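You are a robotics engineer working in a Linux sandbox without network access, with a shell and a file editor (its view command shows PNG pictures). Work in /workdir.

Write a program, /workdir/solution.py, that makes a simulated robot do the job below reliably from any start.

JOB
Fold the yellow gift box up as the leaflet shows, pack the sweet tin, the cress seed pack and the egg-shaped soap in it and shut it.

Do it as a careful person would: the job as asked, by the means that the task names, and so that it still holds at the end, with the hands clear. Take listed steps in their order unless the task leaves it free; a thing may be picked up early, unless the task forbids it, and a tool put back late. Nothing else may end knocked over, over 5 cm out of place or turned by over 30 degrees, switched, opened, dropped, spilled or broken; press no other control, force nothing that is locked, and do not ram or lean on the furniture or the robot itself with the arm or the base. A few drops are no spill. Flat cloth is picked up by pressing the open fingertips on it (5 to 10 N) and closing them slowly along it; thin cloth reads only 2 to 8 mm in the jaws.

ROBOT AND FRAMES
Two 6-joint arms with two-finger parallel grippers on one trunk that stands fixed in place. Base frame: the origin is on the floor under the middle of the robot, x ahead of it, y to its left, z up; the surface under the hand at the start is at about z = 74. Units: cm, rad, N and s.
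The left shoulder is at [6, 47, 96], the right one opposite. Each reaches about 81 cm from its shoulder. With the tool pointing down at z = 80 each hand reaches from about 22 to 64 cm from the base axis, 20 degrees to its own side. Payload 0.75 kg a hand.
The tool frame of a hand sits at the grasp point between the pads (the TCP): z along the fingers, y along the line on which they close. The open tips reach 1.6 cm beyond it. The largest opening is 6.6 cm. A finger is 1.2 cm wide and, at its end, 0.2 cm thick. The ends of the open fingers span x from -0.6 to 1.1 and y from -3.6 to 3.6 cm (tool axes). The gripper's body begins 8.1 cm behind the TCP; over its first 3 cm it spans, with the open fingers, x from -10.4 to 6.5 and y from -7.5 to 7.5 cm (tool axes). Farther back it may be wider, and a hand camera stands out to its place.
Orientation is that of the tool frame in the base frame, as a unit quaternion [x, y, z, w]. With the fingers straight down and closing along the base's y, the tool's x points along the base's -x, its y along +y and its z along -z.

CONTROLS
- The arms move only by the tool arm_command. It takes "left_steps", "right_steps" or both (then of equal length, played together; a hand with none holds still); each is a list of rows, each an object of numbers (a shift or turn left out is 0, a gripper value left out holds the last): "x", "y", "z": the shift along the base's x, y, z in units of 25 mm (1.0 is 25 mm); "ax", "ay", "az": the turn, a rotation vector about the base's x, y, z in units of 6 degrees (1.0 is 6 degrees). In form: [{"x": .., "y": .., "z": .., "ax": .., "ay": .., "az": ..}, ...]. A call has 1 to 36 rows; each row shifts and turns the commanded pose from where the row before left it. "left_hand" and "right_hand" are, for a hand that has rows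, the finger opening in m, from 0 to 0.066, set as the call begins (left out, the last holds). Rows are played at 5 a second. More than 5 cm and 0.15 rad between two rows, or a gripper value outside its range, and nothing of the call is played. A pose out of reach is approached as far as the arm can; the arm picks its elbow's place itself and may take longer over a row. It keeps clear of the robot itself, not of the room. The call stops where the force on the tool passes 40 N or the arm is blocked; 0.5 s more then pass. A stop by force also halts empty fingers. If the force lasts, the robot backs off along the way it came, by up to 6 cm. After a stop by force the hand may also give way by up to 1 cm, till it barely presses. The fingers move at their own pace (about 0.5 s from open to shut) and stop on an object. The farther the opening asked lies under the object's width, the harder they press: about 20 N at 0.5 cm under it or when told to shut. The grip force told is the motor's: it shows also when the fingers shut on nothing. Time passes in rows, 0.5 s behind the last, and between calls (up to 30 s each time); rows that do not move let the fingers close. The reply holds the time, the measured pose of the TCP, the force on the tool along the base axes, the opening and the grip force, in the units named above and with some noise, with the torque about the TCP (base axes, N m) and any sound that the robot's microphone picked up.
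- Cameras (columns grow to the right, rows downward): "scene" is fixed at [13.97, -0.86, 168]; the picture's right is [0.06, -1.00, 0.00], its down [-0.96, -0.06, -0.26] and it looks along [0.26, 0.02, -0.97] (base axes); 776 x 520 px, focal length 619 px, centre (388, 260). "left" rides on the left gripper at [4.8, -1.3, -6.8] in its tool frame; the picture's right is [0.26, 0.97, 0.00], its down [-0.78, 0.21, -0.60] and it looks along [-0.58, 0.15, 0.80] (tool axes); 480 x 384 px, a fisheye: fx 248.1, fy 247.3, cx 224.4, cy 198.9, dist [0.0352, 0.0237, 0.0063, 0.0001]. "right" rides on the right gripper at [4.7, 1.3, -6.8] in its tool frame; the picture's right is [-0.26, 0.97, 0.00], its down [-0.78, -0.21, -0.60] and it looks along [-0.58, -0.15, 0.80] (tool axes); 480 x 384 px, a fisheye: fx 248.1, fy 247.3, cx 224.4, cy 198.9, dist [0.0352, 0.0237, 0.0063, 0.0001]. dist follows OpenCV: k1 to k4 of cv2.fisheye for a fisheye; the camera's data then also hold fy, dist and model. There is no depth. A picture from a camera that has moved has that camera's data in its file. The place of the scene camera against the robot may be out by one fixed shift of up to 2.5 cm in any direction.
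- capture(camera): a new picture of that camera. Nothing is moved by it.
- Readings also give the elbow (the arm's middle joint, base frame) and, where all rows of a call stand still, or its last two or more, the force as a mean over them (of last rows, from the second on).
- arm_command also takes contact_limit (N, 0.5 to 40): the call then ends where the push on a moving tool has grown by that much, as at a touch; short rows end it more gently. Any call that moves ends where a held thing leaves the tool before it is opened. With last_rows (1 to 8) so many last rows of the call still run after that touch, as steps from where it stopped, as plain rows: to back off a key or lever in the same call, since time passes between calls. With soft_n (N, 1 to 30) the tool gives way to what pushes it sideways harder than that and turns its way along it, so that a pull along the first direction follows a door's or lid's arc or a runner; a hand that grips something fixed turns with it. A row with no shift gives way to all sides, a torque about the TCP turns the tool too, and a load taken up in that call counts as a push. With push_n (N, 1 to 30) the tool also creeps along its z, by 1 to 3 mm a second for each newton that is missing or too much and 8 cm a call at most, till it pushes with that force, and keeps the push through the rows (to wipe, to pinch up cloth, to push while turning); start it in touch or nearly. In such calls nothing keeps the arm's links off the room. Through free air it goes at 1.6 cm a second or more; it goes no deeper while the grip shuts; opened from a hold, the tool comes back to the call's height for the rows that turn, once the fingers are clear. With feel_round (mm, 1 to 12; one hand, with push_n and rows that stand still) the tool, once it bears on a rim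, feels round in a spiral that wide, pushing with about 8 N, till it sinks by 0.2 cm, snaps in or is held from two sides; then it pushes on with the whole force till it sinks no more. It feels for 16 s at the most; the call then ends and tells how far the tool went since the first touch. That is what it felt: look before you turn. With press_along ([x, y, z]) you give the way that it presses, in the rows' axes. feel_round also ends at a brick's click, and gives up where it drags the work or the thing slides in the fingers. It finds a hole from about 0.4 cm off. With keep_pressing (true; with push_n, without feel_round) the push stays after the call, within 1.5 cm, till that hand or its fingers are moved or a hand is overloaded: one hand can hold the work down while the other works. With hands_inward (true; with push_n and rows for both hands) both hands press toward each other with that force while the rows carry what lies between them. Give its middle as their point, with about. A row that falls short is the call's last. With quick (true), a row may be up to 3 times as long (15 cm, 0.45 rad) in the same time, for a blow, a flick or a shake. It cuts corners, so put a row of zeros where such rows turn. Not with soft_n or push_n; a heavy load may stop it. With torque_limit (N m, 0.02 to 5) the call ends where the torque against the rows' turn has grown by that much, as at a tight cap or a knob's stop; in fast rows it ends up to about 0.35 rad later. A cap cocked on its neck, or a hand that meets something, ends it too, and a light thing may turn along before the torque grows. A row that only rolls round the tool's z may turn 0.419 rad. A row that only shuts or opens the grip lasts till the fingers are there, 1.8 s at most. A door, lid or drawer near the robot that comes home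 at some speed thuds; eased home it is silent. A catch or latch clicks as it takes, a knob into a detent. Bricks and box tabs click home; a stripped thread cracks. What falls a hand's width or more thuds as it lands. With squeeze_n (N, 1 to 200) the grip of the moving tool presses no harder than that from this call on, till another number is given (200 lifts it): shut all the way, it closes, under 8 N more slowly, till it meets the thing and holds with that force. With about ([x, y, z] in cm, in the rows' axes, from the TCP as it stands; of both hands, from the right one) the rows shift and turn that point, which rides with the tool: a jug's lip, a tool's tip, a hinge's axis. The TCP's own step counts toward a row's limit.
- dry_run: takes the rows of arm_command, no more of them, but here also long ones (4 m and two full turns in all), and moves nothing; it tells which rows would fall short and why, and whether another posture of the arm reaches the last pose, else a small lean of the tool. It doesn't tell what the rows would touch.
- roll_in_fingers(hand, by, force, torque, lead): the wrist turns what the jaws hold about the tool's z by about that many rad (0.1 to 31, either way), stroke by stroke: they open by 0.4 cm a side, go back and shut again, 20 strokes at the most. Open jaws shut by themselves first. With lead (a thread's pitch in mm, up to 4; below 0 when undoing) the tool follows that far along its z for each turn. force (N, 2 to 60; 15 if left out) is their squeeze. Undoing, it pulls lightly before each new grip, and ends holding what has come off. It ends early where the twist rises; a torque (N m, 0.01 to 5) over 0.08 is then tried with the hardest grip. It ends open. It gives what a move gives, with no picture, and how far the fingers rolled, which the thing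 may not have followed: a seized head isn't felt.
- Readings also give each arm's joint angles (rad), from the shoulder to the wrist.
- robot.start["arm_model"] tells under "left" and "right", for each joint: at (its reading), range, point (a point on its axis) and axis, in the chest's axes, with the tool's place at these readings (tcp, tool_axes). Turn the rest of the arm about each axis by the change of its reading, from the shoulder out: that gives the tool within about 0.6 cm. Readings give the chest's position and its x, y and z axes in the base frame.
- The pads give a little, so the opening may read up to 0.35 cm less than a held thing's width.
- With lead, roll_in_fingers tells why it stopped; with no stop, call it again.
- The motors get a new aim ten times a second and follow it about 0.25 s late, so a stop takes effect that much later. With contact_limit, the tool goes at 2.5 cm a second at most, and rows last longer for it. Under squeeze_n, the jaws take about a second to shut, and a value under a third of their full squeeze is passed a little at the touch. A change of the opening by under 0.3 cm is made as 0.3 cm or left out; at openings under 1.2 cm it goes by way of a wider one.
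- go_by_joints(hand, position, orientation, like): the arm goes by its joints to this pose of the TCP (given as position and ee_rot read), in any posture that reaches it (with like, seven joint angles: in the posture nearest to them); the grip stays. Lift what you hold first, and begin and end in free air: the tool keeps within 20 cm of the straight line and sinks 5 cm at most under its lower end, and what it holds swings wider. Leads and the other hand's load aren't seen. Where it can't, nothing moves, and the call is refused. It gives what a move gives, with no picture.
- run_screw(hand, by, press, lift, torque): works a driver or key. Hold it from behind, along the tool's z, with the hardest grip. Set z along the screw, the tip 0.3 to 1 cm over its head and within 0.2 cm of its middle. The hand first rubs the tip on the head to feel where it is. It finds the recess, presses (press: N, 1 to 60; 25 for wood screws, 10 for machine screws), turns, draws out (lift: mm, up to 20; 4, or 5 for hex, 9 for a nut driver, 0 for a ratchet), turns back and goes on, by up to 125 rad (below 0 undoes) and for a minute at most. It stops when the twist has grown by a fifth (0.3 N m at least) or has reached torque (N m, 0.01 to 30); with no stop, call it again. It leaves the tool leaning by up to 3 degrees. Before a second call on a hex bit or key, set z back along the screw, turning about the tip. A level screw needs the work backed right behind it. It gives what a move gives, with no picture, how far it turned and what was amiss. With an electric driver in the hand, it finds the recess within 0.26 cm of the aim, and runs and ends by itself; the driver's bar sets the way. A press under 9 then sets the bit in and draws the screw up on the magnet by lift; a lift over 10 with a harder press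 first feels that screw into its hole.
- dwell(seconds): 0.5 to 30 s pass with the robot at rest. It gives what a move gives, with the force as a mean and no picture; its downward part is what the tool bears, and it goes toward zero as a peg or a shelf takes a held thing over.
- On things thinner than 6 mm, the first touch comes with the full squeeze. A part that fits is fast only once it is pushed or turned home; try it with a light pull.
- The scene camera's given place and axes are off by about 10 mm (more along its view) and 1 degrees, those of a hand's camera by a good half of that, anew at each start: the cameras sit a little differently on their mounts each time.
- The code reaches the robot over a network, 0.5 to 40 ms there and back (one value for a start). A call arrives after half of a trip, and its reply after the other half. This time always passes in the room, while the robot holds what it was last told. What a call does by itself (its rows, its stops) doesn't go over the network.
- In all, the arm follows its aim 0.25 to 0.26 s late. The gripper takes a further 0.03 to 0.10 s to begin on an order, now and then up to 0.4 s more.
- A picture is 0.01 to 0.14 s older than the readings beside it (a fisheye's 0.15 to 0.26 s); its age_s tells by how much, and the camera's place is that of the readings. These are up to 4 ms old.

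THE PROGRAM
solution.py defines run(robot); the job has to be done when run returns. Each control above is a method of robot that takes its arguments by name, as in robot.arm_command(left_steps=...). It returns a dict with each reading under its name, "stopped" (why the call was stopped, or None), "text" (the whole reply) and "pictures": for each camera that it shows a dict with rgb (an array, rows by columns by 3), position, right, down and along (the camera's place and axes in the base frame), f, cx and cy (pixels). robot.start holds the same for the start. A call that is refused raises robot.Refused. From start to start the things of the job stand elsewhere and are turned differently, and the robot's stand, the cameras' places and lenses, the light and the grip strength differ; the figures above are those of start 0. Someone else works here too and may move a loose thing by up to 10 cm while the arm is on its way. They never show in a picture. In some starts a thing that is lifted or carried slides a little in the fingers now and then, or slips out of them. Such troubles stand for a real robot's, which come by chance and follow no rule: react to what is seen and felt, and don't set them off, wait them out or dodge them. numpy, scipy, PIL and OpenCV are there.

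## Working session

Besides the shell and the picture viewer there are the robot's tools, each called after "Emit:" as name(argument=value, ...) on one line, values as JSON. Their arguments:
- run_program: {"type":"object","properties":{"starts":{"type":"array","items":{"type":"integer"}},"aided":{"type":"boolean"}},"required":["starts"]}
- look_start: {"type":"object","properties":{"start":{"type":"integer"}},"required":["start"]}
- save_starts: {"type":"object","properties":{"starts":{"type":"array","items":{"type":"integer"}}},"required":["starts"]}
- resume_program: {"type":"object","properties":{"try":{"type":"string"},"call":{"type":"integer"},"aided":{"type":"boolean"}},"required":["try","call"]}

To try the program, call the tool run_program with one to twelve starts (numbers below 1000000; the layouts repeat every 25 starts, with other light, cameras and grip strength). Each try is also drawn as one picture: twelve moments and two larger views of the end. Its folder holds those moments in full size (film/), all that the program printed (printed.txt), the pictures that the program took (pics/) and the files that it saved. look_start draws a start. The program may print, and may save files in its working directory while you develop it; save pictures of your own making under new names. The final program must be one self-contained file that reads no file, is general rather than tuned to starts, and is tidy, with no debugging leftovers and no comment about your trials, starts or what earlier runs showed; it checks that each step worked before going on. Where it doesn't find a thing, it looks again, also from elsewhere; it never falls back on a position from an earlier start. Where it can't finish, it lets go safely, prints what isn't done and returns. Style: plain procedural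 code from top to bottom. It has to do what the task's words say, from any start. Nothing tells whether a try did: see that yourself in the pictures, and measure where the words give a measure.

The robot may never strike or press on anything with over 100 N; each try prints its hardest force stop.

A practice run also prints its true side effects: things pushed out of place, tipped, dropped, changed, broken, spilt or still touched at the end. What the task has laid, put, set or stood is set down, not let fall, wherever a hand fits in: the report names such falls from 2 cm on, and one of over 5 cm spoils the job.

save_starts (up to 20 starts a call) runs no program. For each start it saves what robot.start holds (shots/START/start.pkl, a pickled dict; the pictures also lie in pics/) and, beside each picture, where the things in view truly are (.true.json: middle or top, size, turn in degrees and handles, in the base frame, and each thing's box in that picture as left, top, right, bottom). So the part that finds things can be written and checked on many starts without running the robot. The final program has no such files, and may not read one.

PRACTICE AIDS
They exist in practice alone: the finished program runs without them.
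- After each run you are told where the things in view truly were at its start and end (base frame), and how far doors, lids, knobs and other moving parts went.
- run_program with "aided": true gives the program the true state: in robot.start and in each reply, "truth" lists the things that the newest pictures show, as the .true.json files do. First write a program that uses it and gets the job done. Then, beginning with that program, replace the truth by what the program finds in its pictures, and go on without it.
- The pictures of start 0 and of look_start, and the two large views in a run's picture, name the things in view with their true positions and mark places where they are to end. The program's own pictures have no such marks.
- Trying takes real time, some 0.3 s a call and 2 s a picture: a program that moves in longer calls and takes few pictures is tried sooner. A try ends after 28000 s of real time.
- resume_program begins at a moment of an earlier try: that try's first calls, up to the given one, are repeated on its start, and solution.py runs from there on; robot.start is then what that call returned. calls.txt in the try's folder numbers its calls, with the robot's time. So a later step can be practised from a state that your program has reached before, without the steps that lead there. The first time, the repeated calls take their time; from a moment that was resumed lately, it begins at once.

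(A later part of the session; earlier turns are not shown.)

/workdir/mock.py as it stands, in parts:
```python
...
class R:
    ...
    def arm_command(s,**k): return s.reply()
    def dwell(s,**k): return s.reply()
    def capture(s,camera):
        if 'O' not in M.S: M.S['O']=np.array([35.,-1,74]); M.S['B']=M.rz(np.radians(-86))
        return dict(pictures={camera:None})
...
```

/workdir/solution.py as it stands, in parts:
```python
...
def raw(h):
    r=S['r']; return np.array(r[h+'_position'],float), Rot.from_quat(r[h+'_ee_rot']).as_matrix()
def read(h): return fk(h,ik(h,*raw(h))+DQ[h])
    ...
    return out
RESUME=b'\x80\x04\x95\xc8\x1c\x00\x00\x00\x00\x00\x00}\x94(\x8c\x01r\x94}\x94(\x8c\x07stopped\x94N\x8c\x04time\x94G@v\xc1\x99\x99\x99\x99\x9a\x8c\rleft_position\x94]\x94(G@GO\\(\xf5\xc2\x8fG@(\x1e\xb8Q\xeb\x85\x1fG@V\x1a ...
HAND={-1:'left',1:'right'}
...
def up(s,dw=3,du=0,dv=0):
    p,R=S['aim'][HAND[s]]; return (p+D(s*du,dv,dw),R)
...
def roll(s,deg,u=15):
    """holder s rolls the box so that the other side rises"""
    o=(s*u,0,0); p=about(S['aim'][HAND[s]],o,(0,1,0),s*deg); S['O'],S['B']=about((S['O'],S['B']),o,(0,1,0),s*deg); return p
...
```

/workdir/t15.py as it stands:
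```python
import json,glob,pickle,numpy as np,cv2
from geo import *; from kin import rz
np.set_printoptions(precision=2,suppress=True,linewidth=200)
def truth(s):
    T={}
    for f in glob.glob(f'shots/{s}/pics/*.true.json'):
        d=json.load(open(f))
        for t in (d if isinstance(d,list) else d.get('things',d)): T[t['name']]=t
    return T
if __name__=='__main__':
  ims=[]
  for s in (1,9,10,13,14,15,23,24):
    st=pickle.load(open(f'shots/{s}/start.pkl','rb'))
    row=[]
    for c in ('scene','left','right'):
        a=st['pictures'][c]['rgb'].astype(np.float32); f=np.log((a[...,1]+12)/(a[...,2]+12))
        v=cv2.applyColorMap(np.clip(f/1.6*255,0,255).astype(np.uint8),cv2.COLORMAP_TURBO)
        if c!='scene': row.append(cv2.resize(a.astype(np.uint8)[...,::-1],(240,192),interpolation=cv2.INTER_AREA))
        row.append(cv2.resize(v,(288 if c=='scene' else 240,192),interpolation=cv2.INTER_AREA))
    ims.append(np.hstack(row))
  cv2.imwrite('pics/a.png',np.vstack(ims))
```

View /workdir/pics/a.png

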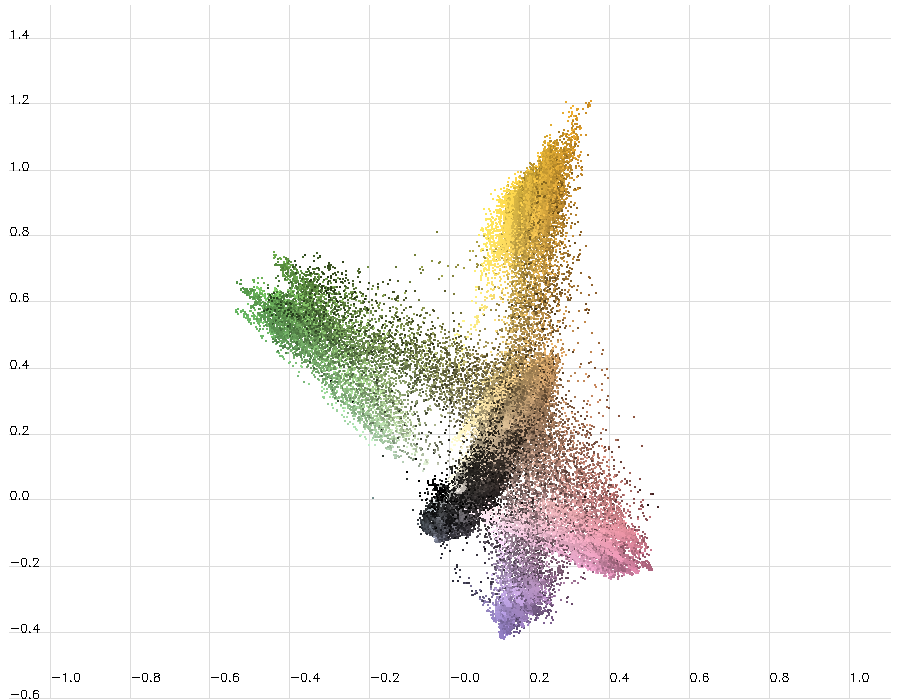

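```bash
mkdir -p /workdir/final && cd /workdir && cat > final/a_base.py <<'E'
"""Fold the yellow gift box, pack the tin, the cress and the soap in it and shut it.

Units are cm, N and s; joint angles are in rad, all other angles in degrees.
A pose is a pair (position, rotation matrix). The box frame has its origin on
the table under the middle of the box's floor: u to the right, v toward the
lid, w up. A side is -1 (left) or +1 (right), so it is also the sign of u.
"""
import itertools
import re
from types import SimpleNamespace

import cv2
import numpy as np
from scipy.ndimage import map_coordinates
from scipy.spatial.transform import Rotation

LEFT, SCENE, RIGHT = -1, 0, 1
NAME = {LEFT: "left", SCENE: "scene", RIGHT: "right"}
X, Y, Z = np.eye(3)
DOWN = np.diag([-1.0, 1.0, -1.0])
TABLE = 74.0
OPEN = 6.6

LINK = SimpleNamespace()  # the robot, its newest reply and the clicks heard
BOX = SimpleNamespace()   # origin, axes and the angle of each crease
ARMS = {}                 # side -> what that arm has been told
ERRORS = {}               # camera -> six joint offsets, then its mount's shift and turn


def require(condition, trouble):
    if not condition:
        raise RuntimeError(trouble)


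# ---------------------------------------------------------------- geometry

def sind(angle):
    return np.sin(np.radians(angle))


def cosd(angle):
    return np.cos(np.radians(angle))


def unit(vector):
    return vector / (np.linalg.norm(vector, axis=-1, keepdims=True) + 1e-12)


def turn(axis, angle):
    x, y, z = axis
    cross = np.array([[0, -z, y], [z, 0, -x], [-y, x, 0]])
    return np.eye(3) + sind(angle) * cross + (1 - cosd(angle)) * cross @ cross


def turn_by(vector):
    return turn(unit(vector), np.linalg.norm(vector))


def turn_between(first, second):
    return np.degrees(Rotation.from_matrix(second @ first.T).as_rotvec())


def heading(vector):
    return np.degrees(np.arctan2(vector[1], vector[0]))


def frame(z, x):
    """Axes with this z, and their x as near to the given one as can be."""
    z = unit(z)
    x = unit(x - z * (x @ z))
    return np.stack([x, np.cross(z, x), z], 1)


def solve(residuals, x, spread, rounds=4):
    """Robust Gauss-Newton fit; each unknown is expected within its spread of zero."""
    for _ in range(rounds):
        r = residuals(x)
        slope = np.stack([residuals(x + d) - r for d in np.diag(spread) * 1e-4], 1) * 1e4
        weighted = slope.T / (1 + r * r)
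        x = x - spread * np.linalg.solve(weighted @ slope + np.eye(len(x)), weighted @ r + x / spread)
    return x


# ---------------------------------------------------------------- the arms

UPPER_ARM, FOREARM, HAND = np.array([5.955, 0, 30]), 30.0, 19.974
SAG = np.array([0, 3, 3, 15, 15, 0]) / 1000         # rad per N m of the arm's own weight
GIVE = np.array([12, 3.5, 3.5, 13, 15, 45]) / 1000  # rad per N m of a push
STICK = np.array([4, 11, 7.5, 2.5, 2, 5]) / 1000    # rad by which friction holds a joint back
HAND_CORNERS = np.array([corner for part in (
    ((-3, 3), (-7.5, 0, 7.5), (-7.5, -10)),         # finger rail
    ((-10.4, -6), (-2.5, 2.5), (-9.5, -14.5)),      # bracket on the back
    ((6.5,), (-3, 3), (-6.6, -10)),                 # hand camera
    ((-3, 3), (-3, 3), (-14, -18, -22)),            # body
) for corner in itertools.product(*part)])


def shoulder(side):
    return np.array([6, -47.0 * side, 96])


def arm_chain(side, joints):
    """The tool's pose, and a point on each joint's axis with that axis."""
    q = np.degrees(joints) * [side, 1, 1, side, 1, side]
    waist = turn(Z, q[0])
    elbow = shoulder(side) + waist @ turn(Y, q[1]) @ UPPER_ARM
    forearm = waist @ turn(Y, q[1] + q[2] - 90) @ turn(X, q[3])
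    wrist = elbow + FOREARM * forearm[:, 0]
    tool = forearm @ turn(Y, q[4] + 90) @ turn(Z, q[5])
    points = [shoulder(side), shoulder(side), elbow, wrist, wrist, wrist]
    axes = [side * Z, waist[:, 1], waist[:, 1], side * forearm[:, 0], forearm[:, 1], side * tool[:, 2]]
    return (wrist + HAND * tool[:, 2], tool), np.array(points), np.array(axes)


def stretch(side, pose):
    """The line from the shoulder to the wrist."""
    return pose[0] - HAND * pose[1][:, 2] - shoulder(side)


def joints_for(side, pose):
    line = stretch(side, pose)
    far, upper, crook = np.linalg.norm(line), np.linalg.norm(UPPER_ARM), np.arctan2(UPPER_ARM[0], UPPER_ARM[2])
    at_shoulder = np.arccos(np.clip((upper**2 + far**2 - FOREARM**2) / (2 * upper * far), -1, 1))
    at_elbow = np.arccos(np.clip((upper**2 + FOREARM**2 - far**2) / (2 * upper * FOREARM), -1, 1))
    lift = np.arccos(line[2] / far) - at_shoulder - crook
    bend = np.pi - at_elbow + crook
    m = (turn(Z, heading(line)) @ turn(Y, np.degrees(lift + bend))).T @ pose[1]
    return np.array([side * np.radians(heading(line)), lift, bend, side * np.arctan2(m[1, 2], m[0, 2]),
                     np.arccos(np.clip(m[2, 2], -1, 1)), side * np.arctan2(m[2, 1], -m[2, 0])])


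def feasible(side, pose):
    """Whether the arm takes this pose with ease, clear of the table and the trunk."""
    q = joints_for(side, pose)
    x, _, z = (pose[0] + HAND_CORNERS @ pose[1].T).T
    return (20 < np.linalg.norm(stretch(side, pose)) < 56.5 and q[1] < 1.15 and 0.4 < q[4] < 2.05
            and abs(q[3]) < 2.6 and abs(q[5]) < 2.85 and z.min() > TABLE + 2.5
            and np.maximum(x - 18, z - 83).min() > 2.5)


def reading(side):
    reply = LINK.reply
    return (np.array(reply[NAME[side] + "_position"], float),
            Rotation.from_quat(reply[NAME[side] + "_ee_rot"]).as_matrix())


def measured(side):
    """Where the tool truly is: its reading, put right by the joint offsets."""
    return arm_chain(side, joints_for(side, reading(side)) + ERRORS[side][:6])[0]


def width(side):
    return LINK.reply[NAME[side] + "_width"]


def command_for(side, joints):
    """The pose to command so that the soft joints come to rest at these readings."""
    arm = ARMS[side]
    (place, tool), points, axes = arm_chain(side, joints)
    root, elbow, wrist, along = points[0], points[2], points[3], tool[:, 2]
    weight = np.zeros(6)
    for mass, centre, borne_by in (
            (0.79, root + 0.69 * (elbow - root), 2), (0.73, elbow + 0.625 * (wrist - elbow), 3),
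            (0.115, wrist + 4.7 * along, 5), (0.59, wrist + 11.13 * along - 2.42 * tool[:, 0], 6)):
        weight[:borne_by] -= 0.0981 * mass * np.cross(axes, centre - points)[:borne_by, 2]
    push = np.cross(axes, place + 1.6 * along - points) @ arm.load / 100
    return arm_chain(side, joints - SAG * weight + GIVE * push + STICK * arm.drift)[0]


def resync(side):
    """After a stop the robot's command is its reading."""
    arm = ARMS[side]
    arm.command, arm.aim, arm.drift, arm.load = reading(side), measured(side), np.zeros(6), np.zeros(3)


def row_to(side, pose, load):
    arm = ARMS[side]
    joints = joints_for(side, pose)
    arm.drift = np.clip(arm.drift + (joints - joints_for(side, arm.aim)) / 0.003, -1, 1)
    arm.load = arm.load + np.clip(load - arm.load, -4, 4)
    place, tool = command_for(side, joints - ERRORS[side][:6])
    shift, spin = place - arm.command[0], turn_between(arm.command[1], tool)
    shift = unit(shift) * min(np.linalg.norm(shift), 4.9)
    spin = unit(spin) * min(np.linalg.norm(spin), 8.5)
    arm.aim, arm.command = pose, (arm.command[0] + shift, turn_by(spin) @ arm.command[1])
    return dict(zip(("x", "y", "z", "ax", "ay", "az"), map(float, (*shift / 2.5, *spin / 6))))


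def path_between(side, start, end, step):
    """Poses along a straight line. Wide turns go the way round that the wrist's joints allow."""
    spin = turn_between(start[1], end[1])
    first, last = joints_for(side, start), joints_for(side, end)
    if np.linalg.norm(spin) > 57 or abs(first[5] - last[5]) > 3.5:
        tools = [arm_chain(side, joints)[0][1] for joints in np.linspace(first, last, 7)]
    else:
        tools = [start[1], end[1]]
    marks = list(zip(np.linspace(start[0], end[0], len(tools)), tools))
    path = []
    for (a, tool), (b, next_tool) in zip(marks, marks[1:]):
        spin = turn_between(tool, next_tool)
        count = int(max(np.linalg.norm(b - a) / step, np.linalg.norm(spin) / 6.6)) + 1
        path += [(a + (b - a) * t, turn_by(spin * t) @ tool) for t in np.arange(1, count + 1) / count]
    return path


def move(side, *goals, step=3.0, grip=None, load=None, **options):
    """Take the tool through the goals at step cm a row, ending with the push `load` on what it touches."""
    arm = ARMS[side]
    load = arm.load if load is None else load * np.ones(3)
    path = [pose for start, end in zip((arm.aim, *goals), goals) for pose in path_between(side, start, end, step)]
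    path = path or [arm.aim] * 2
    if grip is not None:
        options[NAME[side] + "_hand"] = min(grip, OPEN) / 100
    stops = 0
    while path:
        path += path[-1:] * (int(np.ceil(abs(load - arm.load).max() / 4)) - len(path))
        options[NAME[side] + "_steps"] = [row_to(side, pose, load) for pose in path[:36]]
        LINK.reply = LINK.robot.arm_command(**options)
        LINK.clicks += LINK.reply["text"].count("click")
        stopped = LINK.reply["stopped"]
        short = re.search(r"(?:stopped in|as the arm can:) rows? (\d+).*", LINK.reply["text"])
        if not stopped and not short:
            path = path[36:]
            continue
        resync(side)
        stops += 1
        require(not stopped or "left the tool" in stopped and not arm.carrying, stopped)
        require(short and stops < 6, f"the {NAME[side]} hand can't follow its path")
        path = path[int(short.group(1)):] or path[-1:] * (stops < 2)
        path = path and path_between(side, arm.aim, path[0], step) + path[1:]


def travel(side, *goals, **options):
    """A move through free air; where it ends also shows how far the command has crept."""
    move(side, *goals, **options)
    place, tool = ARMS[side].command
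    seen = command_for(side, joints_for(side, reading(side)))
    ARMS[side].command = place + (seen[0] - place) / 3, turn_by(turn_between(tool, seen[1]) / 3) @ tool


def wait(seconds):
    LINK.reply = LINK.robot.dwell(seconds=seconds)


def shifted(pose, shift):
    return pose[0] + shift, pose[1]


def backed(pose, distance):
    return shifted(pose, -distance * pose[1][:, 2])


def raised(pose, height):
    """The same pose, but at least this high above the table."""
    return shifted(pose, Z * max(0, TABLE + height - pose[0][2]))


def rest(side):
    travel(side, raised(ARMS[side].aim, 12), (np.array([28, -40.0 * side, 102]), DOWN), grip=OPEN)


E
cat > final/b_vision.py <<'E'
# ---------------------------------------------------------------- the card

def cut_panels():
    """name -> the panel it hangs on, the way it lies from that, its crease's place and its outline."""
    def mirrored(half):
        return half + [(-u, v) for u, v in half[::-1] if u]

    panels = {
        "floor": (None, X, 0, mirrored([(8.56, -5.11), (8.56, 5.11)])),
        "front": ("floor", -Y, 5.11, mirrored([(0, -9.15), (0.55, -9.3), (0.93, -9.7), (1.06, -10.21),
                                               (8.34, -10.21), (8.34, -5.11)])),
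        "back": ("floor", Y, 5.11, mirrored([(8.34, 5.11), (8.34, 10.29)])),
        "lid": ("back", Y, 10.29, mirrored([(7.79, 10.29), (7.79, 20.26)])),
        "tuck": ("lid", Y, 20.26, mirrored([(7.33, 20.26), (7.33, 22.8), (7.1, 23.75), (6.65, 24.35),
                                            (6.0, 24.8), (5.1, 24.97)]))}
    ear = [(8.34, 5.3), (12.6, 5.3), (12.97, 5.7), (12.95, 8.65), (10.7, 9.97), (8.34, 10.05)]
    for side in (LEFT, RIGHT):
        own = NAME[side] + " "
        for name, parent, crease, outline in (
                ("front ear", "front", 8.34, [(u, -v) for u, v in ear]),
                ("back ear", "back", 8.34, ear),
                ("wall", "floor", 8.56, [(8.56, -5.13), (13.77, -5.13), (13.77, 5.13), (8.56, 5.13)]),
                ("rim", own + "wall", 13.77, [(13.77, -4.85), (14.25, -4.85), (14.25, 4.85), (13.77, 4.85)]),
                ("lining", own + "rim", 14.25, [(14.25, -4.85), (19.27, -4.57), (19.27, 4.57), (14.25, 4.85)]),
                ("wing", "lid", 7.79, [(7.79, 10.4), (9.2, 11.05), (10.7, 12.5), (12.0, 14.5), (12.1, 15.3),
                                       (12.1, 18.35), (7.79, 19.9)])):
            panels[own + name] = (parent, side * X, crease, [(side * u, v) for u, v in outline])
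    return panels


def edge_points(outline):
    """Points along an outline, each paired with one a hair farther along."""
    corners = np.array([(u, v, 0) for u, v in outline])
    pairs = []
    for a, b in zip(corners, np.roll(corners, -1, 0)):
        count = int(np.linalg.norm(b - a) / 0.4) + 1
        pairs += [(a + (b - a) * t, a + (b - a) * (t + 0.01)) for t in (np.arange(count) + 0.5) / count]
    return np.array(pairs)


PANELS = cut_panels()
EDGES = {name: edge_points(panel[3]) for name, panel in PANELS.items()}
PANEL_ENDS = np.cumsum([len(points) for points in EDGES.values()])[:-1]


def panel_frames(folds):
    """Each panel's pose in the box frame, for these crease angles."""
    frames = {None: (0.1 * Z, np.eye(3))}
    for name, (parent, outward, crease, _) in PANELS.items():
        place, axes = frames[parent]
        folded = axes @ turn((outward[1], -outward[0], 0), folds.get(name, 0))
        frames[name] = place + (axes - folded) @ outward * crease, folded
    return frames


def card_edges(origin, axes, folds):
    frames = panel_frames(folds)
    return origin + np.concatenate([frames[name][0] + EDGES[name] @ frames[name][1].T for name in PANELS]) @ axes.T


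# ---------------------------------------------------------------- seeing

def make_view(camera, picture):
    view = SimpleNamespace(camera=camera, lens=picture)
    view.mount = picture["position"], frame(np.array(picture["along"]), np.array(picture["right"]))
    if camera != SCENE:
        place, tool = reading(camera)
        view.joints = joints_for(camera, (place, tool))
        view.mount = tool.T @ (view.mount[0] - place), tool.T @ view.mount[1]
    red, green, blue = cv2.split(cv2.GaussianBlur(picture["rgb"].astype(np.float32), (0, 0), 0.7) + 12)
    view.red, view.yellow, view.bright = np.log(red / green), np.log(green / blue), red - 12
    return view


def look(camera):
    LINK.reply = {**LINK.reply, **LINK.robot.capture(camera=NAME[camera])}
    return make_view(camera, LINK.reply["pictures"][NAME[camera]])


def camera_pose(view, errors=None):
    errors = ERRORS[view.camera] if errors is None else errors
    place, axes = view.mount[0] + errors[6:9], turn_by(errors[9:]) @ view.mount[1]
    if view.camera == SCENE:
        return place, axes
    tcp, tool = arm_chain(view.camera, view.joints + errors[:6])[0]
    return tcp + tool @ place, tool @ axes


def project(view, pose, points):
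    lens = view.lens
    seen = (points - pose[0]) @ pose[1]
    angle = np.arctan2(np.linalg.norm(seen[..., :2], axis=-1), seen[..., 2])
    if "dist" in lens:
        angle = np.minimum(angle, 1.7)
        radius = angle * np.polyval([*lens["dist"][::-1], 1], angle**2)
    else:
        radius = np.tan(np.minimum(angle, 1.4))
    return [lens["cx"], lens["cy"]] + unit(seen[..., :2]) * radius[..., None] * [lens["f"], lens.get("fy", lens["f"])]


def sample(image, pixels):
    return map_coordinates(image, [pixels[..., 1], pixels[..., 0]], order=1)


def match_outline(view, pose, edges, reach):
    """Pair the model's outline with the steps from card to table seen within reach (cm) of it."""
    pixels, ahead = project(view, pose, edges).transpose(1, 0, 2)
    normals = unit(ahead - pixels)[:, ::-1] * [1, -1]
    covered = np.zeros(view.yellow.shape, np.uint8)
    for polygon, outward in zip(np.split(pixels, PANEL_ENDS), np.split(normals, PANEL_ENDS)):
        outward *= np.sign(cv2.contourArea(polygon.astype(np.float32), True))
        cv2.fillPoly(covered, [np.round(polygon).astype(np.int32)], 255)
    scale = view.lens["f"] / np.linalg.norm(edges[:, 0] - pose[0], axis=1)
    free = [sample(covered, pixels + normals * np.maximum(3, gap * scale)[:, None]) == 0 for gap in (0.2, 0.6)]
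    index = np.flatnonzero(free[0] & free[1] & (sample(covered, pixels) > 0))
    pixels, normals, scale = pixels[index], normals[index], scale[index]

    offsets = np.arange(-44, 44.1, 0.5)
    line = pixels[:, None] + normals[:, None] * offsets[:, None]
    yellow, red, bright = (sample(image, line) for image in (view.yellow, view.red, view.bright))
    inside, outside, offsets = yellow[:, :-12], yellow[:, 12:], offsets[6:-6]
    wood = (outside > 0.14) & (outside < 0.58) & (red[:, 12:] > 0) & (bright[:, 12:] > 75)
    drop = yellow[:, 4:-8] - yellow[:, 8:-4]
    peak = (drop >= np.roll(drop, 1, 1)) & (drop > np.roll(drop, -1, 1))
    nearness = 1 - (offsets / np.clip(reach * scale, 2.5, 40)[:, None])**2
    score = np.where(peak & wood & (inside > 0.48) & (inside > outside + 0.25) & (drop > 0.08), drop * nearness, 0)
    rows = np.flatnonzero(score.max(1, initial=0) > 0)
    best = score[rows].argmax(1)
    before, top, after = (drop[rows, best + k] for k in (-1, 0, 1))
    offset = offsets[best] + 0.25 * (before - after) / (before - 2 * top + after)
    return SimpleNamespace(index=index[rows], pixels=pixels[rows] + normals[rows] * offset[:, None],
                           normals=normals[rows] / scale[rows, None])


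def misses(view, pose, edges, match):
    """How far (cm) each matched point of the model lies from the edge seen."""
    return np.sum((project(view, pose, edges[match.index, 0]) - match.pixels) * match.normals, 1)


def fit_outline(views, model, x, spread, reaches):
    """Fit model(x) = (camera poses, card edges) to the views. Also tells how many points agree in each."""
    def residuals(x, size):
        poses, edges = model(x)
        return [misses(view, pose, edges, match) / size for view, pose, match in zip(views, poses, matches)]

    for reach in reaches:
        poses, edges = model(x)
        matches = [match_outline(view, pose, edges, reach) for view, pose in zip(views, poses)]
        x = solve(lambda x: np.concatenate(residuals(x, reach / 3)), x, spread, 3)
    return x, matches, [np.sum(abs(r) < 1) for r in residuals(x, 0.15)]


def search_card(view, folds, yaws):
    """Roughly where on the table the card shows in this view: its origin and axes."""
    pose = camera_pose(view)
    grid = np.dstack([*np.meshgrid(np.arange(-20, 90, 0.5), np.arange(-70, 70, 0.5)), np.full((280, 220), TABLE)])
    pixels = project(view, pose, grid)
    card = (sample(view.yellow, pixels) > 0.58) & (sample(view.red, pixels) > -0.02)
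    evidence = np.where(card, 1, -1.0 * (sample(view.bright, pixels) > 100)).astype(np.float32)
    found = []
    for yaw in yaws:
        rays = card_edges(BOX.origin, turn(Z, yaw), folds)[:, 0] - pose[0]
        shadow = pose[0] + rays * (TABLE - pose[0][2]) / rays[:, 2:] - BOX.origin
        shape = np.zeros((141, 141), np.float32)
        for polygon in np.split(shadow[:, :2] * 2 + 70, PANEL_ENDS):
            cv2.fillPoly(shape, [np.round(polygon).astype(np.int32)], 1)
        _, score, _, (column, row) = cv2.minMaxLoc(cv2.matchTemplate(evidence, shape, cv2.TM_CCORR))
        found.append((score, yaw, row, column))
    _, yaw, row, column = max(found)
    return grid[row + 70, column + 70], turn(Z, yaw)


def sight_blank(view, yaws):
    """Find the flat blank in one view, trusting the camera's pose only roughly."""
    origin, axes = search_card(view, {}, yaws)
    place, lens_axes = camera_pose(view)

    def model(x):
        return [(place + x[3] * Z, turn_by(x[4:]) @ lens_axes)], card_edges(origin + [*x[:2], 0], turn(Z, x[2]) @ axes, {})

    spread = np.array([2, 2, 4, 1, 2, 2, 0.1]) if view.camera != SCENE else np.array([2, 2, 4, 1, 0.01, 0.01, 0.01])
    x, (view.match,), (view.agreeing,) = fit_outline([view], model, np.zeros(7), spread, (2.5, 1.5, 1, 0.5, 0.3))
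    return origin + [*x[:2], 0], turn(Z, x[2]) @ axes


def fit_errors(views):
    """Find the errors of the arms and cameras, and the blank's place, that make all views agree."""
    def model(x):
        errors = x[3:].reshape(3, 12)
        return ([camera_pose(view, errors[view.camera + 1]) for view in views],
                card_edges(BOX.origin + [*x[:2], 0], turn(Z, x[2]) @ BOX.axes, {}))

    def residuals(x):
        poses, edges = model(x)
        return np.concatenate([misses(view, pose, edges, view.match) for view, pose in zip(views, poses)])

    of_arm, of_scene = [0.05] * 6 + [0.8] * 3 + [0.6] * 3, [0.05] * 6 + [1.5] * 3 + [1.0] * 3
    spread = np.array([5, 5, 5] + of_arm + of_scene + of_arm) / 3
    x = np.concatenate([np.zeros(3), ERRORS[LEFT], ERRORS[SCENE], ERRORS[RIGHT]])
    for size in (2, 0.5):
        x = solve(lambda x: residuals(x) / size, x, spread, 3)
    x, _, agreeing = fit_outline(views, model, x, spread, (0.8, 0.4))
    BOX.origin, BOX.axes = BOX.origin + [*x[:2], 0], turn(Z, x[2]) @ BOX.axes
    ERRORS[LEFT], ERRORS[SCENE], ERRORS[RIGHT] = x[3:].reshape(3, 12)
    return agreeing


def viewpoints(side, count):
    """Poses, as unlike each other as can be, from which this hand's camera sees the blank."""
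    middle = BOX.origin + 4 * BOX.axes[:, 1]
    poses = []
    for tilt, way, spin in itertools.product((10, 35, 60), range(0, 360, 45), range(0, 360, 30)):
        tool = turn(turn(Z, way) @ X, tilt) @ turn(Z, spin) @ DOWN
        lens, sight = tool @ [4.8, 1.3 * side, -6.8], tool @ unit(np.array([-0.7, -0.18 * side, 0.7]))
        place = middle - 27 * sight - lens
        line = stretch(side, (place, tool))
        place = place - unit(line) * max(0, np.linalg.norm(line) - 53)
        place = np.clip(place, [26, -35, TABLE + 12], [42, 35, TABLE + 28])
        if sight[2] < -0.5 and unit(middle - place - lens) @ sight > cosd(28) and feasible(side, (place, tool)):
            poses.append((place, tool))
    joints = np.array([joints_for(side, pose) for pose in poses])
    apart = np.linalg.norm((joints[:, None] - joints) * [2, 2, 2, 1, 2, 1], axis=2)
    chosen = [apart.sum(1).argmin()]
    while len(chosen) < count:
        chosen.append(apart[chosen].min(0).argmax())
    return [poses[i] for i in sorted(chosen, key=lambda i: joints[i, 5])]


def calibrate():
    """Show the flat blank to all three cameras, to learn where they and the fingertips truly are."""
    for _ in range(3):
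        views = [look(SCENE)]
        BOX.origin, BOX.axes = sight_blank(views[0], range(0, 360, 3))
        for side in (LEFT, RIGHT):
            for pose in viewpoints(side, 10):
                travel(side, pose, pose)
                views.append(look(side))
            rest(side)
        views.append(look(SCENE))
        for view in views[1:]:
            sight_blank(view, heading(BOX.axes[:, 0]) + np.arange(-15, 16, 3))
        views = [view for view in views if view.agreeing > 60 or view.camera == SCENE]
        agreeing = fit_errors(views)
        for side in (LEFT, RIGHT):
            ARMS[side].aim = measured(side)
        good = [view.camera for view, count in zip(views, agreeing) if count > max(50, 0.6 * view.agreeing)]
        if good.count(SCENE) == 2 and min(good.count(LEFT), good.count(RIGHT)) >= 6:
            return
    require(False, "the cameras don't agree on where the blank lies")


E
cat > final/z_run.py <<'E'
def begin(robot):
    LINK.robot, LINK.reply, LINK.clicks = robot, robot.start, 0
    BOX.origin, BOX.axes, BOX.folds = np.array([35, 0, TABLE]), turn(Z, -90), {}
    for camera in NAME:
        ERRORS[camera] = np.zeros(12)
    for side in (LEFT, RIGHT):
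        ARMS[side] = SimpleNamespace(carrying=False)
        resync(side)
        ARMS[side].command = reading(side)[0] + 0.9 * Z, DOWN


E
cat > final/dev.py <<'E'

# ======== DEV HARNESS
import pickle, traceback, time
np.set_printoptions(precision=2,suppress=True,linewidth=200)
DEV=SimpleNamespace(n=0,log=[],truth={},A={},marks={},out=[])
RESUME=None
def slim(r): return {k:v for k,v in r.items() if k not in('pictures','truth')}
def say(*a): DEV.out.append(' '.join(str(x) for x in (DEV.n,*a)))
class Spy:
    def __init__(s,robot): s.r=robot; s.start=robot.start; s.Refused=robot.Refused
    def __getattr__(s,name):
        def call(**k):
            DEV.n+=1; r=getattr(s.r,name)(**k)
            e=dict(n=DEV.n,call=name,reply=slim({**LINK.reply,**r}),state=pickle.dumps((BOX,ARMS,ERRORS)))
            if name=='capture':
                p=dict(r['pictures'][k['camera']]); p['rgb']=cv2.imencode('.png',p['rgb'])[1]; e.update(cam=k['camera'],pic=p)
                DEV.truth.update({t['name']:t for t in r.get('truth',[])}); e['truth']=dict(DEV.truth)
            else:
                extra=[l for l in r['text'].split('\n') if l and not l.startswith(('stops so','time','left_','right_','left joints','right joints','chest'))]
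                if extra: say('  >>',extra)
            DEV.log.append(e); return r
        return call
def mark(name):
    DEV.marks[name]=(DEV.n,pickle.dumps((DEV.n,vars(BOX),ARMS,ERRORS,slim(LINK.reply),LINK.clicks,globals().get('PLACES')))); say('== mark',name,'t',LINK.reply['time'])
def run(robot):
    begin(Spy(robot))
    if RESUME:
        DEV.n,b,a,e,LINK.reply,LINK.clicks,pl=pickle.loads(RESUME); vars(BOX).update(b); ARMS.update(a); ERRORS.update(e)
        if pl: PLACES.update(pl)
    try: main()
    except Exception as e: say(traceback.format_exc()); print('FAILED',DEV.n,repr(e)[:150])
    finally:
        pickle.dump(DEV.log,open('log.pkl','wb')); pickle.dump(DEV.marks,open('marks.pkl','wb')); open('out.txt','w').write('\n'.join(DEV.out)+'\n')
E
cat > final/x1.py <<'E'
_fe=fit_errors
def fit_errors(views):
    t=time.process_time(); a=_fe(views); say('cal',[(v.camera,int(v.agreeing),int(c)) for v,c in zip(views,a)],round(time.process_time()-t,1))
    for c in NAME: say(NAME[c],np.degrees(ERRORS[c][:6]),ERRORS[c][6:])
    b=DEV.truth.get('yellow gift box',{}); say('blank',BOX.origin,round(heading(BOX.axes[:,0]),1),b.get('centre'),b.get('yaw')); return a
def main():
    rest(LEFT); rest(RIGHT); calibrate(); mark('cal')
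E
cat > mk2.py <<'E'
import sys,pickle,glob
# mk2.py x1[,x2] [run mark]   |  mk2.py final
src=''.join(open(f).read() for f in sorted(glob.glob('final/[a-e]_*.py'))+['final/z_run.py'])
if sys.argv[1]!='final':
    src+=open('final/dev.py').read()
    if len(sys.argv)>2:
        d=glob.glob(f'runs/{int(sys.argv[2]):03d}_*')[0]; n,st=pickle.load(open(d+'/marks.pkl','rb'))[sys.argv[3]]
        src+=f"RESUME={st!r}\nDEV.skip={sys.argv[3]!r}\n"; print(d,'call',n)
    for f in sys.argv[1].split(','): src+=open(f'final/{f}.py').read()
open('solution.py','w').write(src.rstrip()+'\n'); compile(src,'s','exec')
E
python mk2.py x1 && cat > t18.py <<'E'
import pickle,time
from solution import *
from t15 import truth
for s in range(25):
    st=pickle.load(open(f'shots/{s}/start.pkl','rb')); begin(SimpleNamespace(start=st)); t=time.time()
    v=make_view(0,st['pictures']['scene']); o,a=sight_blank(v,range(0,360,3)); b=truth(s)['yellow gift box']; t=time.time()-t
    BOX.origin,BOX.axes=o,a; out=[]
    for side in (-1,1):
        w=make_view(side,st['pictures'][NAME[side]]); o2,a2=sight_blank(w,heading(a[:,0])+np.arange(-15,16,3)); out+=[int(w.agreeing),(o2-b['centre'])[:2]]
        P=viewpoints(side,10); J=np.array([joints_for(side,p) for p in P]); 
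        R=(np.array([28,-40.*side,102]),DOWN); seq=[reading(side),R]+P+[R]
        path=[p for x,y in zip(seq,seq[1:]) for p in path_between(side,x,y,3)]; Q=np.array([joints_for(side,p) for p in path])
        out+=[len(path),np.r_[Q[:,4].min(),Q[:,4].max(),abs(Q[:,5]).max(),abs(np.diff(Q,axis=0)).max(),max(np.linalg.norm(stretch(side,p)) for p in path)].round(1)]
    print(s,(o-b['centre'])[:2],round(heading(a[:,0])-b['yaw'],1),v.agreeing,round(t,1),*out)
E
python t18.py
```

```text
0 [-0.58  2.02] -0.9 279 0.4 198 [-1.75 -0.37] 243 [ 0.4  2.1  2.8  0.2 56.4] 283 [0.77 0.13] 221 [ 0.4  2.   2.7  0.4 55.9]
1 [0.74 0.47] 0.4 278 0.4 149 [-0.29 -0.46] 259 [ 0.4  1.6  2.7  0.2 58.3] 261 [ 0.26 -0.58] 221 [ 0.6  2.1  2.8  0.1 55.3]
2 [2.36 2.35] 1.3 314 0.4 94 [0.15 0.08] 264 [ 0.4  2.   2.7  0.2 53.6] 264 [0.05 0.36] 233 [ 0.4  1.7  2.4  0.2 58.7]
3 [1.08 3.55] -1.2 283 0.4 87 [-0.95  0.12] 262 [ 0.4  1.8  2.8  0.2 56. ] 292 [0.77 0.41] 236 [ 0.5  1.6  2.6  0.3 57.9]
4 [-0.08 -0.67] -0.3 288 0.4 211 [1.11 0.35] 244 [ 0.4  1.9  2.8  0.4 56.2] 317 [ 0.86 -0.51] 237 [ 0.4  1.9  2.8  0.4 56.3]
5 [1.59 1.35] -0.4 313 0.4 140 [-0.25 -0.51] 207 [ 0.4  2.1  2.8  0.4 56.2] 256 [ 0.2  -0.13] 251 [ 0.4  1.6  2.6  0.2 56.6]
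6 [1.18 1.59] 0.6 271 0.4 121 [1.78 0.64] 229 [ 0.4  1.9  2.8  0.2 56.2] 329 [-0.19  0.69] 236 [ 0.4  1.9  2.8  0.4 56.4]
7 [0.88 3.74] -0.1 254 0.4 167 [0.43 0.08] 227 [ 0.4  1.9  2.6  0.2 56.8] 239 [-0.32 -0.49] 206 [ 0.4  2.   2.8  0.4 55.9]
8 [ 0.67 -0.41] 0.3 322 0.4 158 [ 0.42 -0.5 ] 240 [ 0.4  2.   2.8  0.2 54.5] 278 [-0.28 -0.11] 234 [ 0.5  1.5  2.7  0.2 58.3]
9 [1.31 3.02] 0.2 285 0.4 122 [-1.83  1.25] 248 [ 0.5  2.   2.9  0.1 55.4] 268 [-0.71 -0.07] 230 [ 0.5  1.6  2.7  0.2 57.9]
10 [-2.79 -0.34] 0.3 221 0.4 129 [-3.19  1.52] 256 [ 0.5  2.   2.8  0.2 55. ] 206 [-0.1   0.13] 218 [ 0.4  2.   2.8  0.3 57.6]
11 [0.3 2.3] 0.4 223 0.4 225 [1.26 0.85] 206 [ 0.4  2.   2.8  0.4 55.9] 288 [-0.71 -0.16] 229 [ 0.4  1.9  2.6  0.2 56.9]
12 [2.22 1.09] -1.7 339 0.4 160 [-1.49 -1.12] 231 [ 0.4  1.7  2.5  0.2 58.9] 218 [ 0.21 -0.56] 227 [ 0.4  2.1  2.7  6.1 54.6]
13 [-1.23  0.48] -0.1 281 0.4 208 [-0.46 -0.03] 235 [ 0.5  1.6  2.6  0.3 57.9] 283 [1.52 0.  ] 244 [ 0.4  1.8  2.9  0.2 56.1]
14 [ 0.51 -0.1 ] -0.8 310 0.4 167 [0.37 0.89] 252 [ 0.5  1.6  2.7  0.2 58.2] 183 [-0.02  0.18] 237 [ 0.4  1.8  2.8  0.2 53.8]
15 [-1.29 -2.51] 0.4 259 0.4 152 [0.41 0.75] 225 [ 0.4  1.5  2.6  0.3 56.9] 325 [ 0.53 -0.69] 223 [ 0.4  2.1  2.8  0.4 56.3]
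16 [2.8  0.39] -0.1 285 0.4 248 [-0.19 -0.24] 241 [ 0.5  1.8  2.8  0.3 58.7] 288 [-0.58 -0.31] 243 [ 0.4  1.8  2.9  0.2 56.4]
17 [0.8  0.79] 0.3 257 0.4 185 [-0.81  0.91] 225 [ 0.4  1.9  2.8  0.3 57.5] 315 [-0.55  0.63] 227 [ 0.5  1.9  2.8  0.3 57.7]
18 [ 1.24 -0.67] 0.3 293 0.4 83 [ 0.77 -0.26] 228 [ 0.4  1.9  2.8  0.2 56.2] 306 [-0.21 -0.69] 239 [ 0.4  1.9  2.7  0.3 56.4]
19 [-0.27  0.22] 0.8 337 0.4 207 [-0.59 -0.53] 236 [ 0.5  1.7  2.4  0.2 58.6] 179 [-0.14 -0.89] 250 [ 0.4  1.9  2.8  0.1 55.2]
20 [ 0.96 -1.49] -0.8 305 0.4 113 [ 1.37 -0.33] 232 [ 0.5  1.5  2.7  0.2 58.1] 229 [ 0.35 -0.8 ] 240 [ 0.4  2.   2.8  0.2 54.3]
21 [3.77 2.99] 1.1 280 0.4 201 [-0.28  0.43] 245 [ 0.5  1.9  2.7  0.2 55.1] 250 [ 0.85 -0.54] 262 [ 0.4  1.8  2.6  0.2 58.4]
22 [0.66 2.39] -0.5 311 0.4 94 [0.63 0.57] 224 [ 0.4  2.   2.8  0.4 56.2] 162 [-1.69 -0.05] 226 [ 0.4  2.   2.8  0.4 56.2]
23 [ 3.09 -0.33] -0.1 241 0.3 283 [2.85 1.92] 252 [ 0.5  1.7  2.7  0.2 58.2] 257 [-0.11 -0.03] 240 [ 0.4  2.   2.8  0.2 53.9]
24 [-0.82  1.  ] 0.4 366 0.4 205 [0.5  0.01] 245 [ 0.5  1.6  2.4  0.1 58. ] 182 [ 0.74 -0.53] 206 [ 0.4  2.   2.8  0.4 54.4]
```

```bash
cd /workdir && python - <<'E'
s=open('final/a_base.py').read()
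a=s.index('    """Poses along a straight line.'); b=s.index('    path = []\n    for (a, tool)')
s=s[:a]+'''    """Poses along a straight line. Wide turns go by the joints instead, without sinking below it."""
    marks = [start, end]
    first, last = joints_for(side, start), joints_for(side, end)
    if np.linalg.norm(turn_between(start[1], end[1])) > 57 or abs(last - first).max() > 2.5:
        heights = np.linspace(start[0][2], end[0][2], 7) - TABLE
        marks[1:1] = [raised(arm_chain(side, joints)[0], height)
                      for joints, height in zip(np.linspace(first, last, 7), heights)][1:-1]
'''+s[b:]
open('final/a_base.py','w').write(s)
E
python mk2.py x1 && cat > t19.py <<'E'
import pickle,time
from solution import *
from t15 import truth
W=[]
for s in range(25):
    st=pickle.load(open(f'shots/{s}/start.pkl','rb')); begin(SimpleNamespace(start=st)); b=truth(s)['yellow gift box']
    BOX.origin,BOX.axes=np.array([*b['centre'][:2],74]),turn(Z,b['yaw'])
    for side in (-1,1):
        P=viewpoints(side,10); R=(np.array([28,-40.*side,102]),DOWN); seq=[R]+P+[R]
        path=[p for x,y in zip(seq,seq[1:]) for p in path_between(side,x,y,3)]; Q=np.array([joints_for(side,p) for p in path]); C=np.concatenate([p[0]+np.r_[HAND_CORNERS,[[0,3.5,1.6],[0,-3.5,1.6]]]@p[1].T for p in path])
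        W.append([len(path),Q[:,4].min(),Q[:,4].max(),abs(Q[:,5]).max(),abs(np.diff(Q,axis=0)).max(),max(np.linalg.norm(stretch(side,p)) for p in path),(C[:,0]-.3*(C[:,2]-74)).max(),C[:,2].min(),np.maximum(C[:,0]-18,C[:,2]-83).min(),(side*C[:,1]).max(),reading(side)[0][0],reading(side)[0][2]])
print(np.min(W,0),np.max(W,0))
E
python t19.py
```

```text
[199.     0.35   1.44   2.45   0.12  53.    39.84  82.17   0.04   1.53  26.1   94.23] [278.     0.55   2.05   2.84   0.43  56.09  52.7   82.17   4.32  18.37  48.24 107.51]
```

```bash
cd /workdir && sed -i 's/place = np.clip(place, \[26, -35, TABLE + 12\], \[42, 35, TABLE + 28\])/place = np.clip(place, [26, -35, TABLE + 15], [middle[0] + 3, 35, TABLE + 28])/' final/b_vision.py && python mk2.py x1 && python t19.py
```

```text
[209.     0.4    1.44   2.43   0.13  53.    39.09  84.75   2.19   4.03  26.1   94.23] [280.     0.66   2.05   2.84   0.31  56.2   55.32  85.27   5.07  18.37  48.24 107.51]
```

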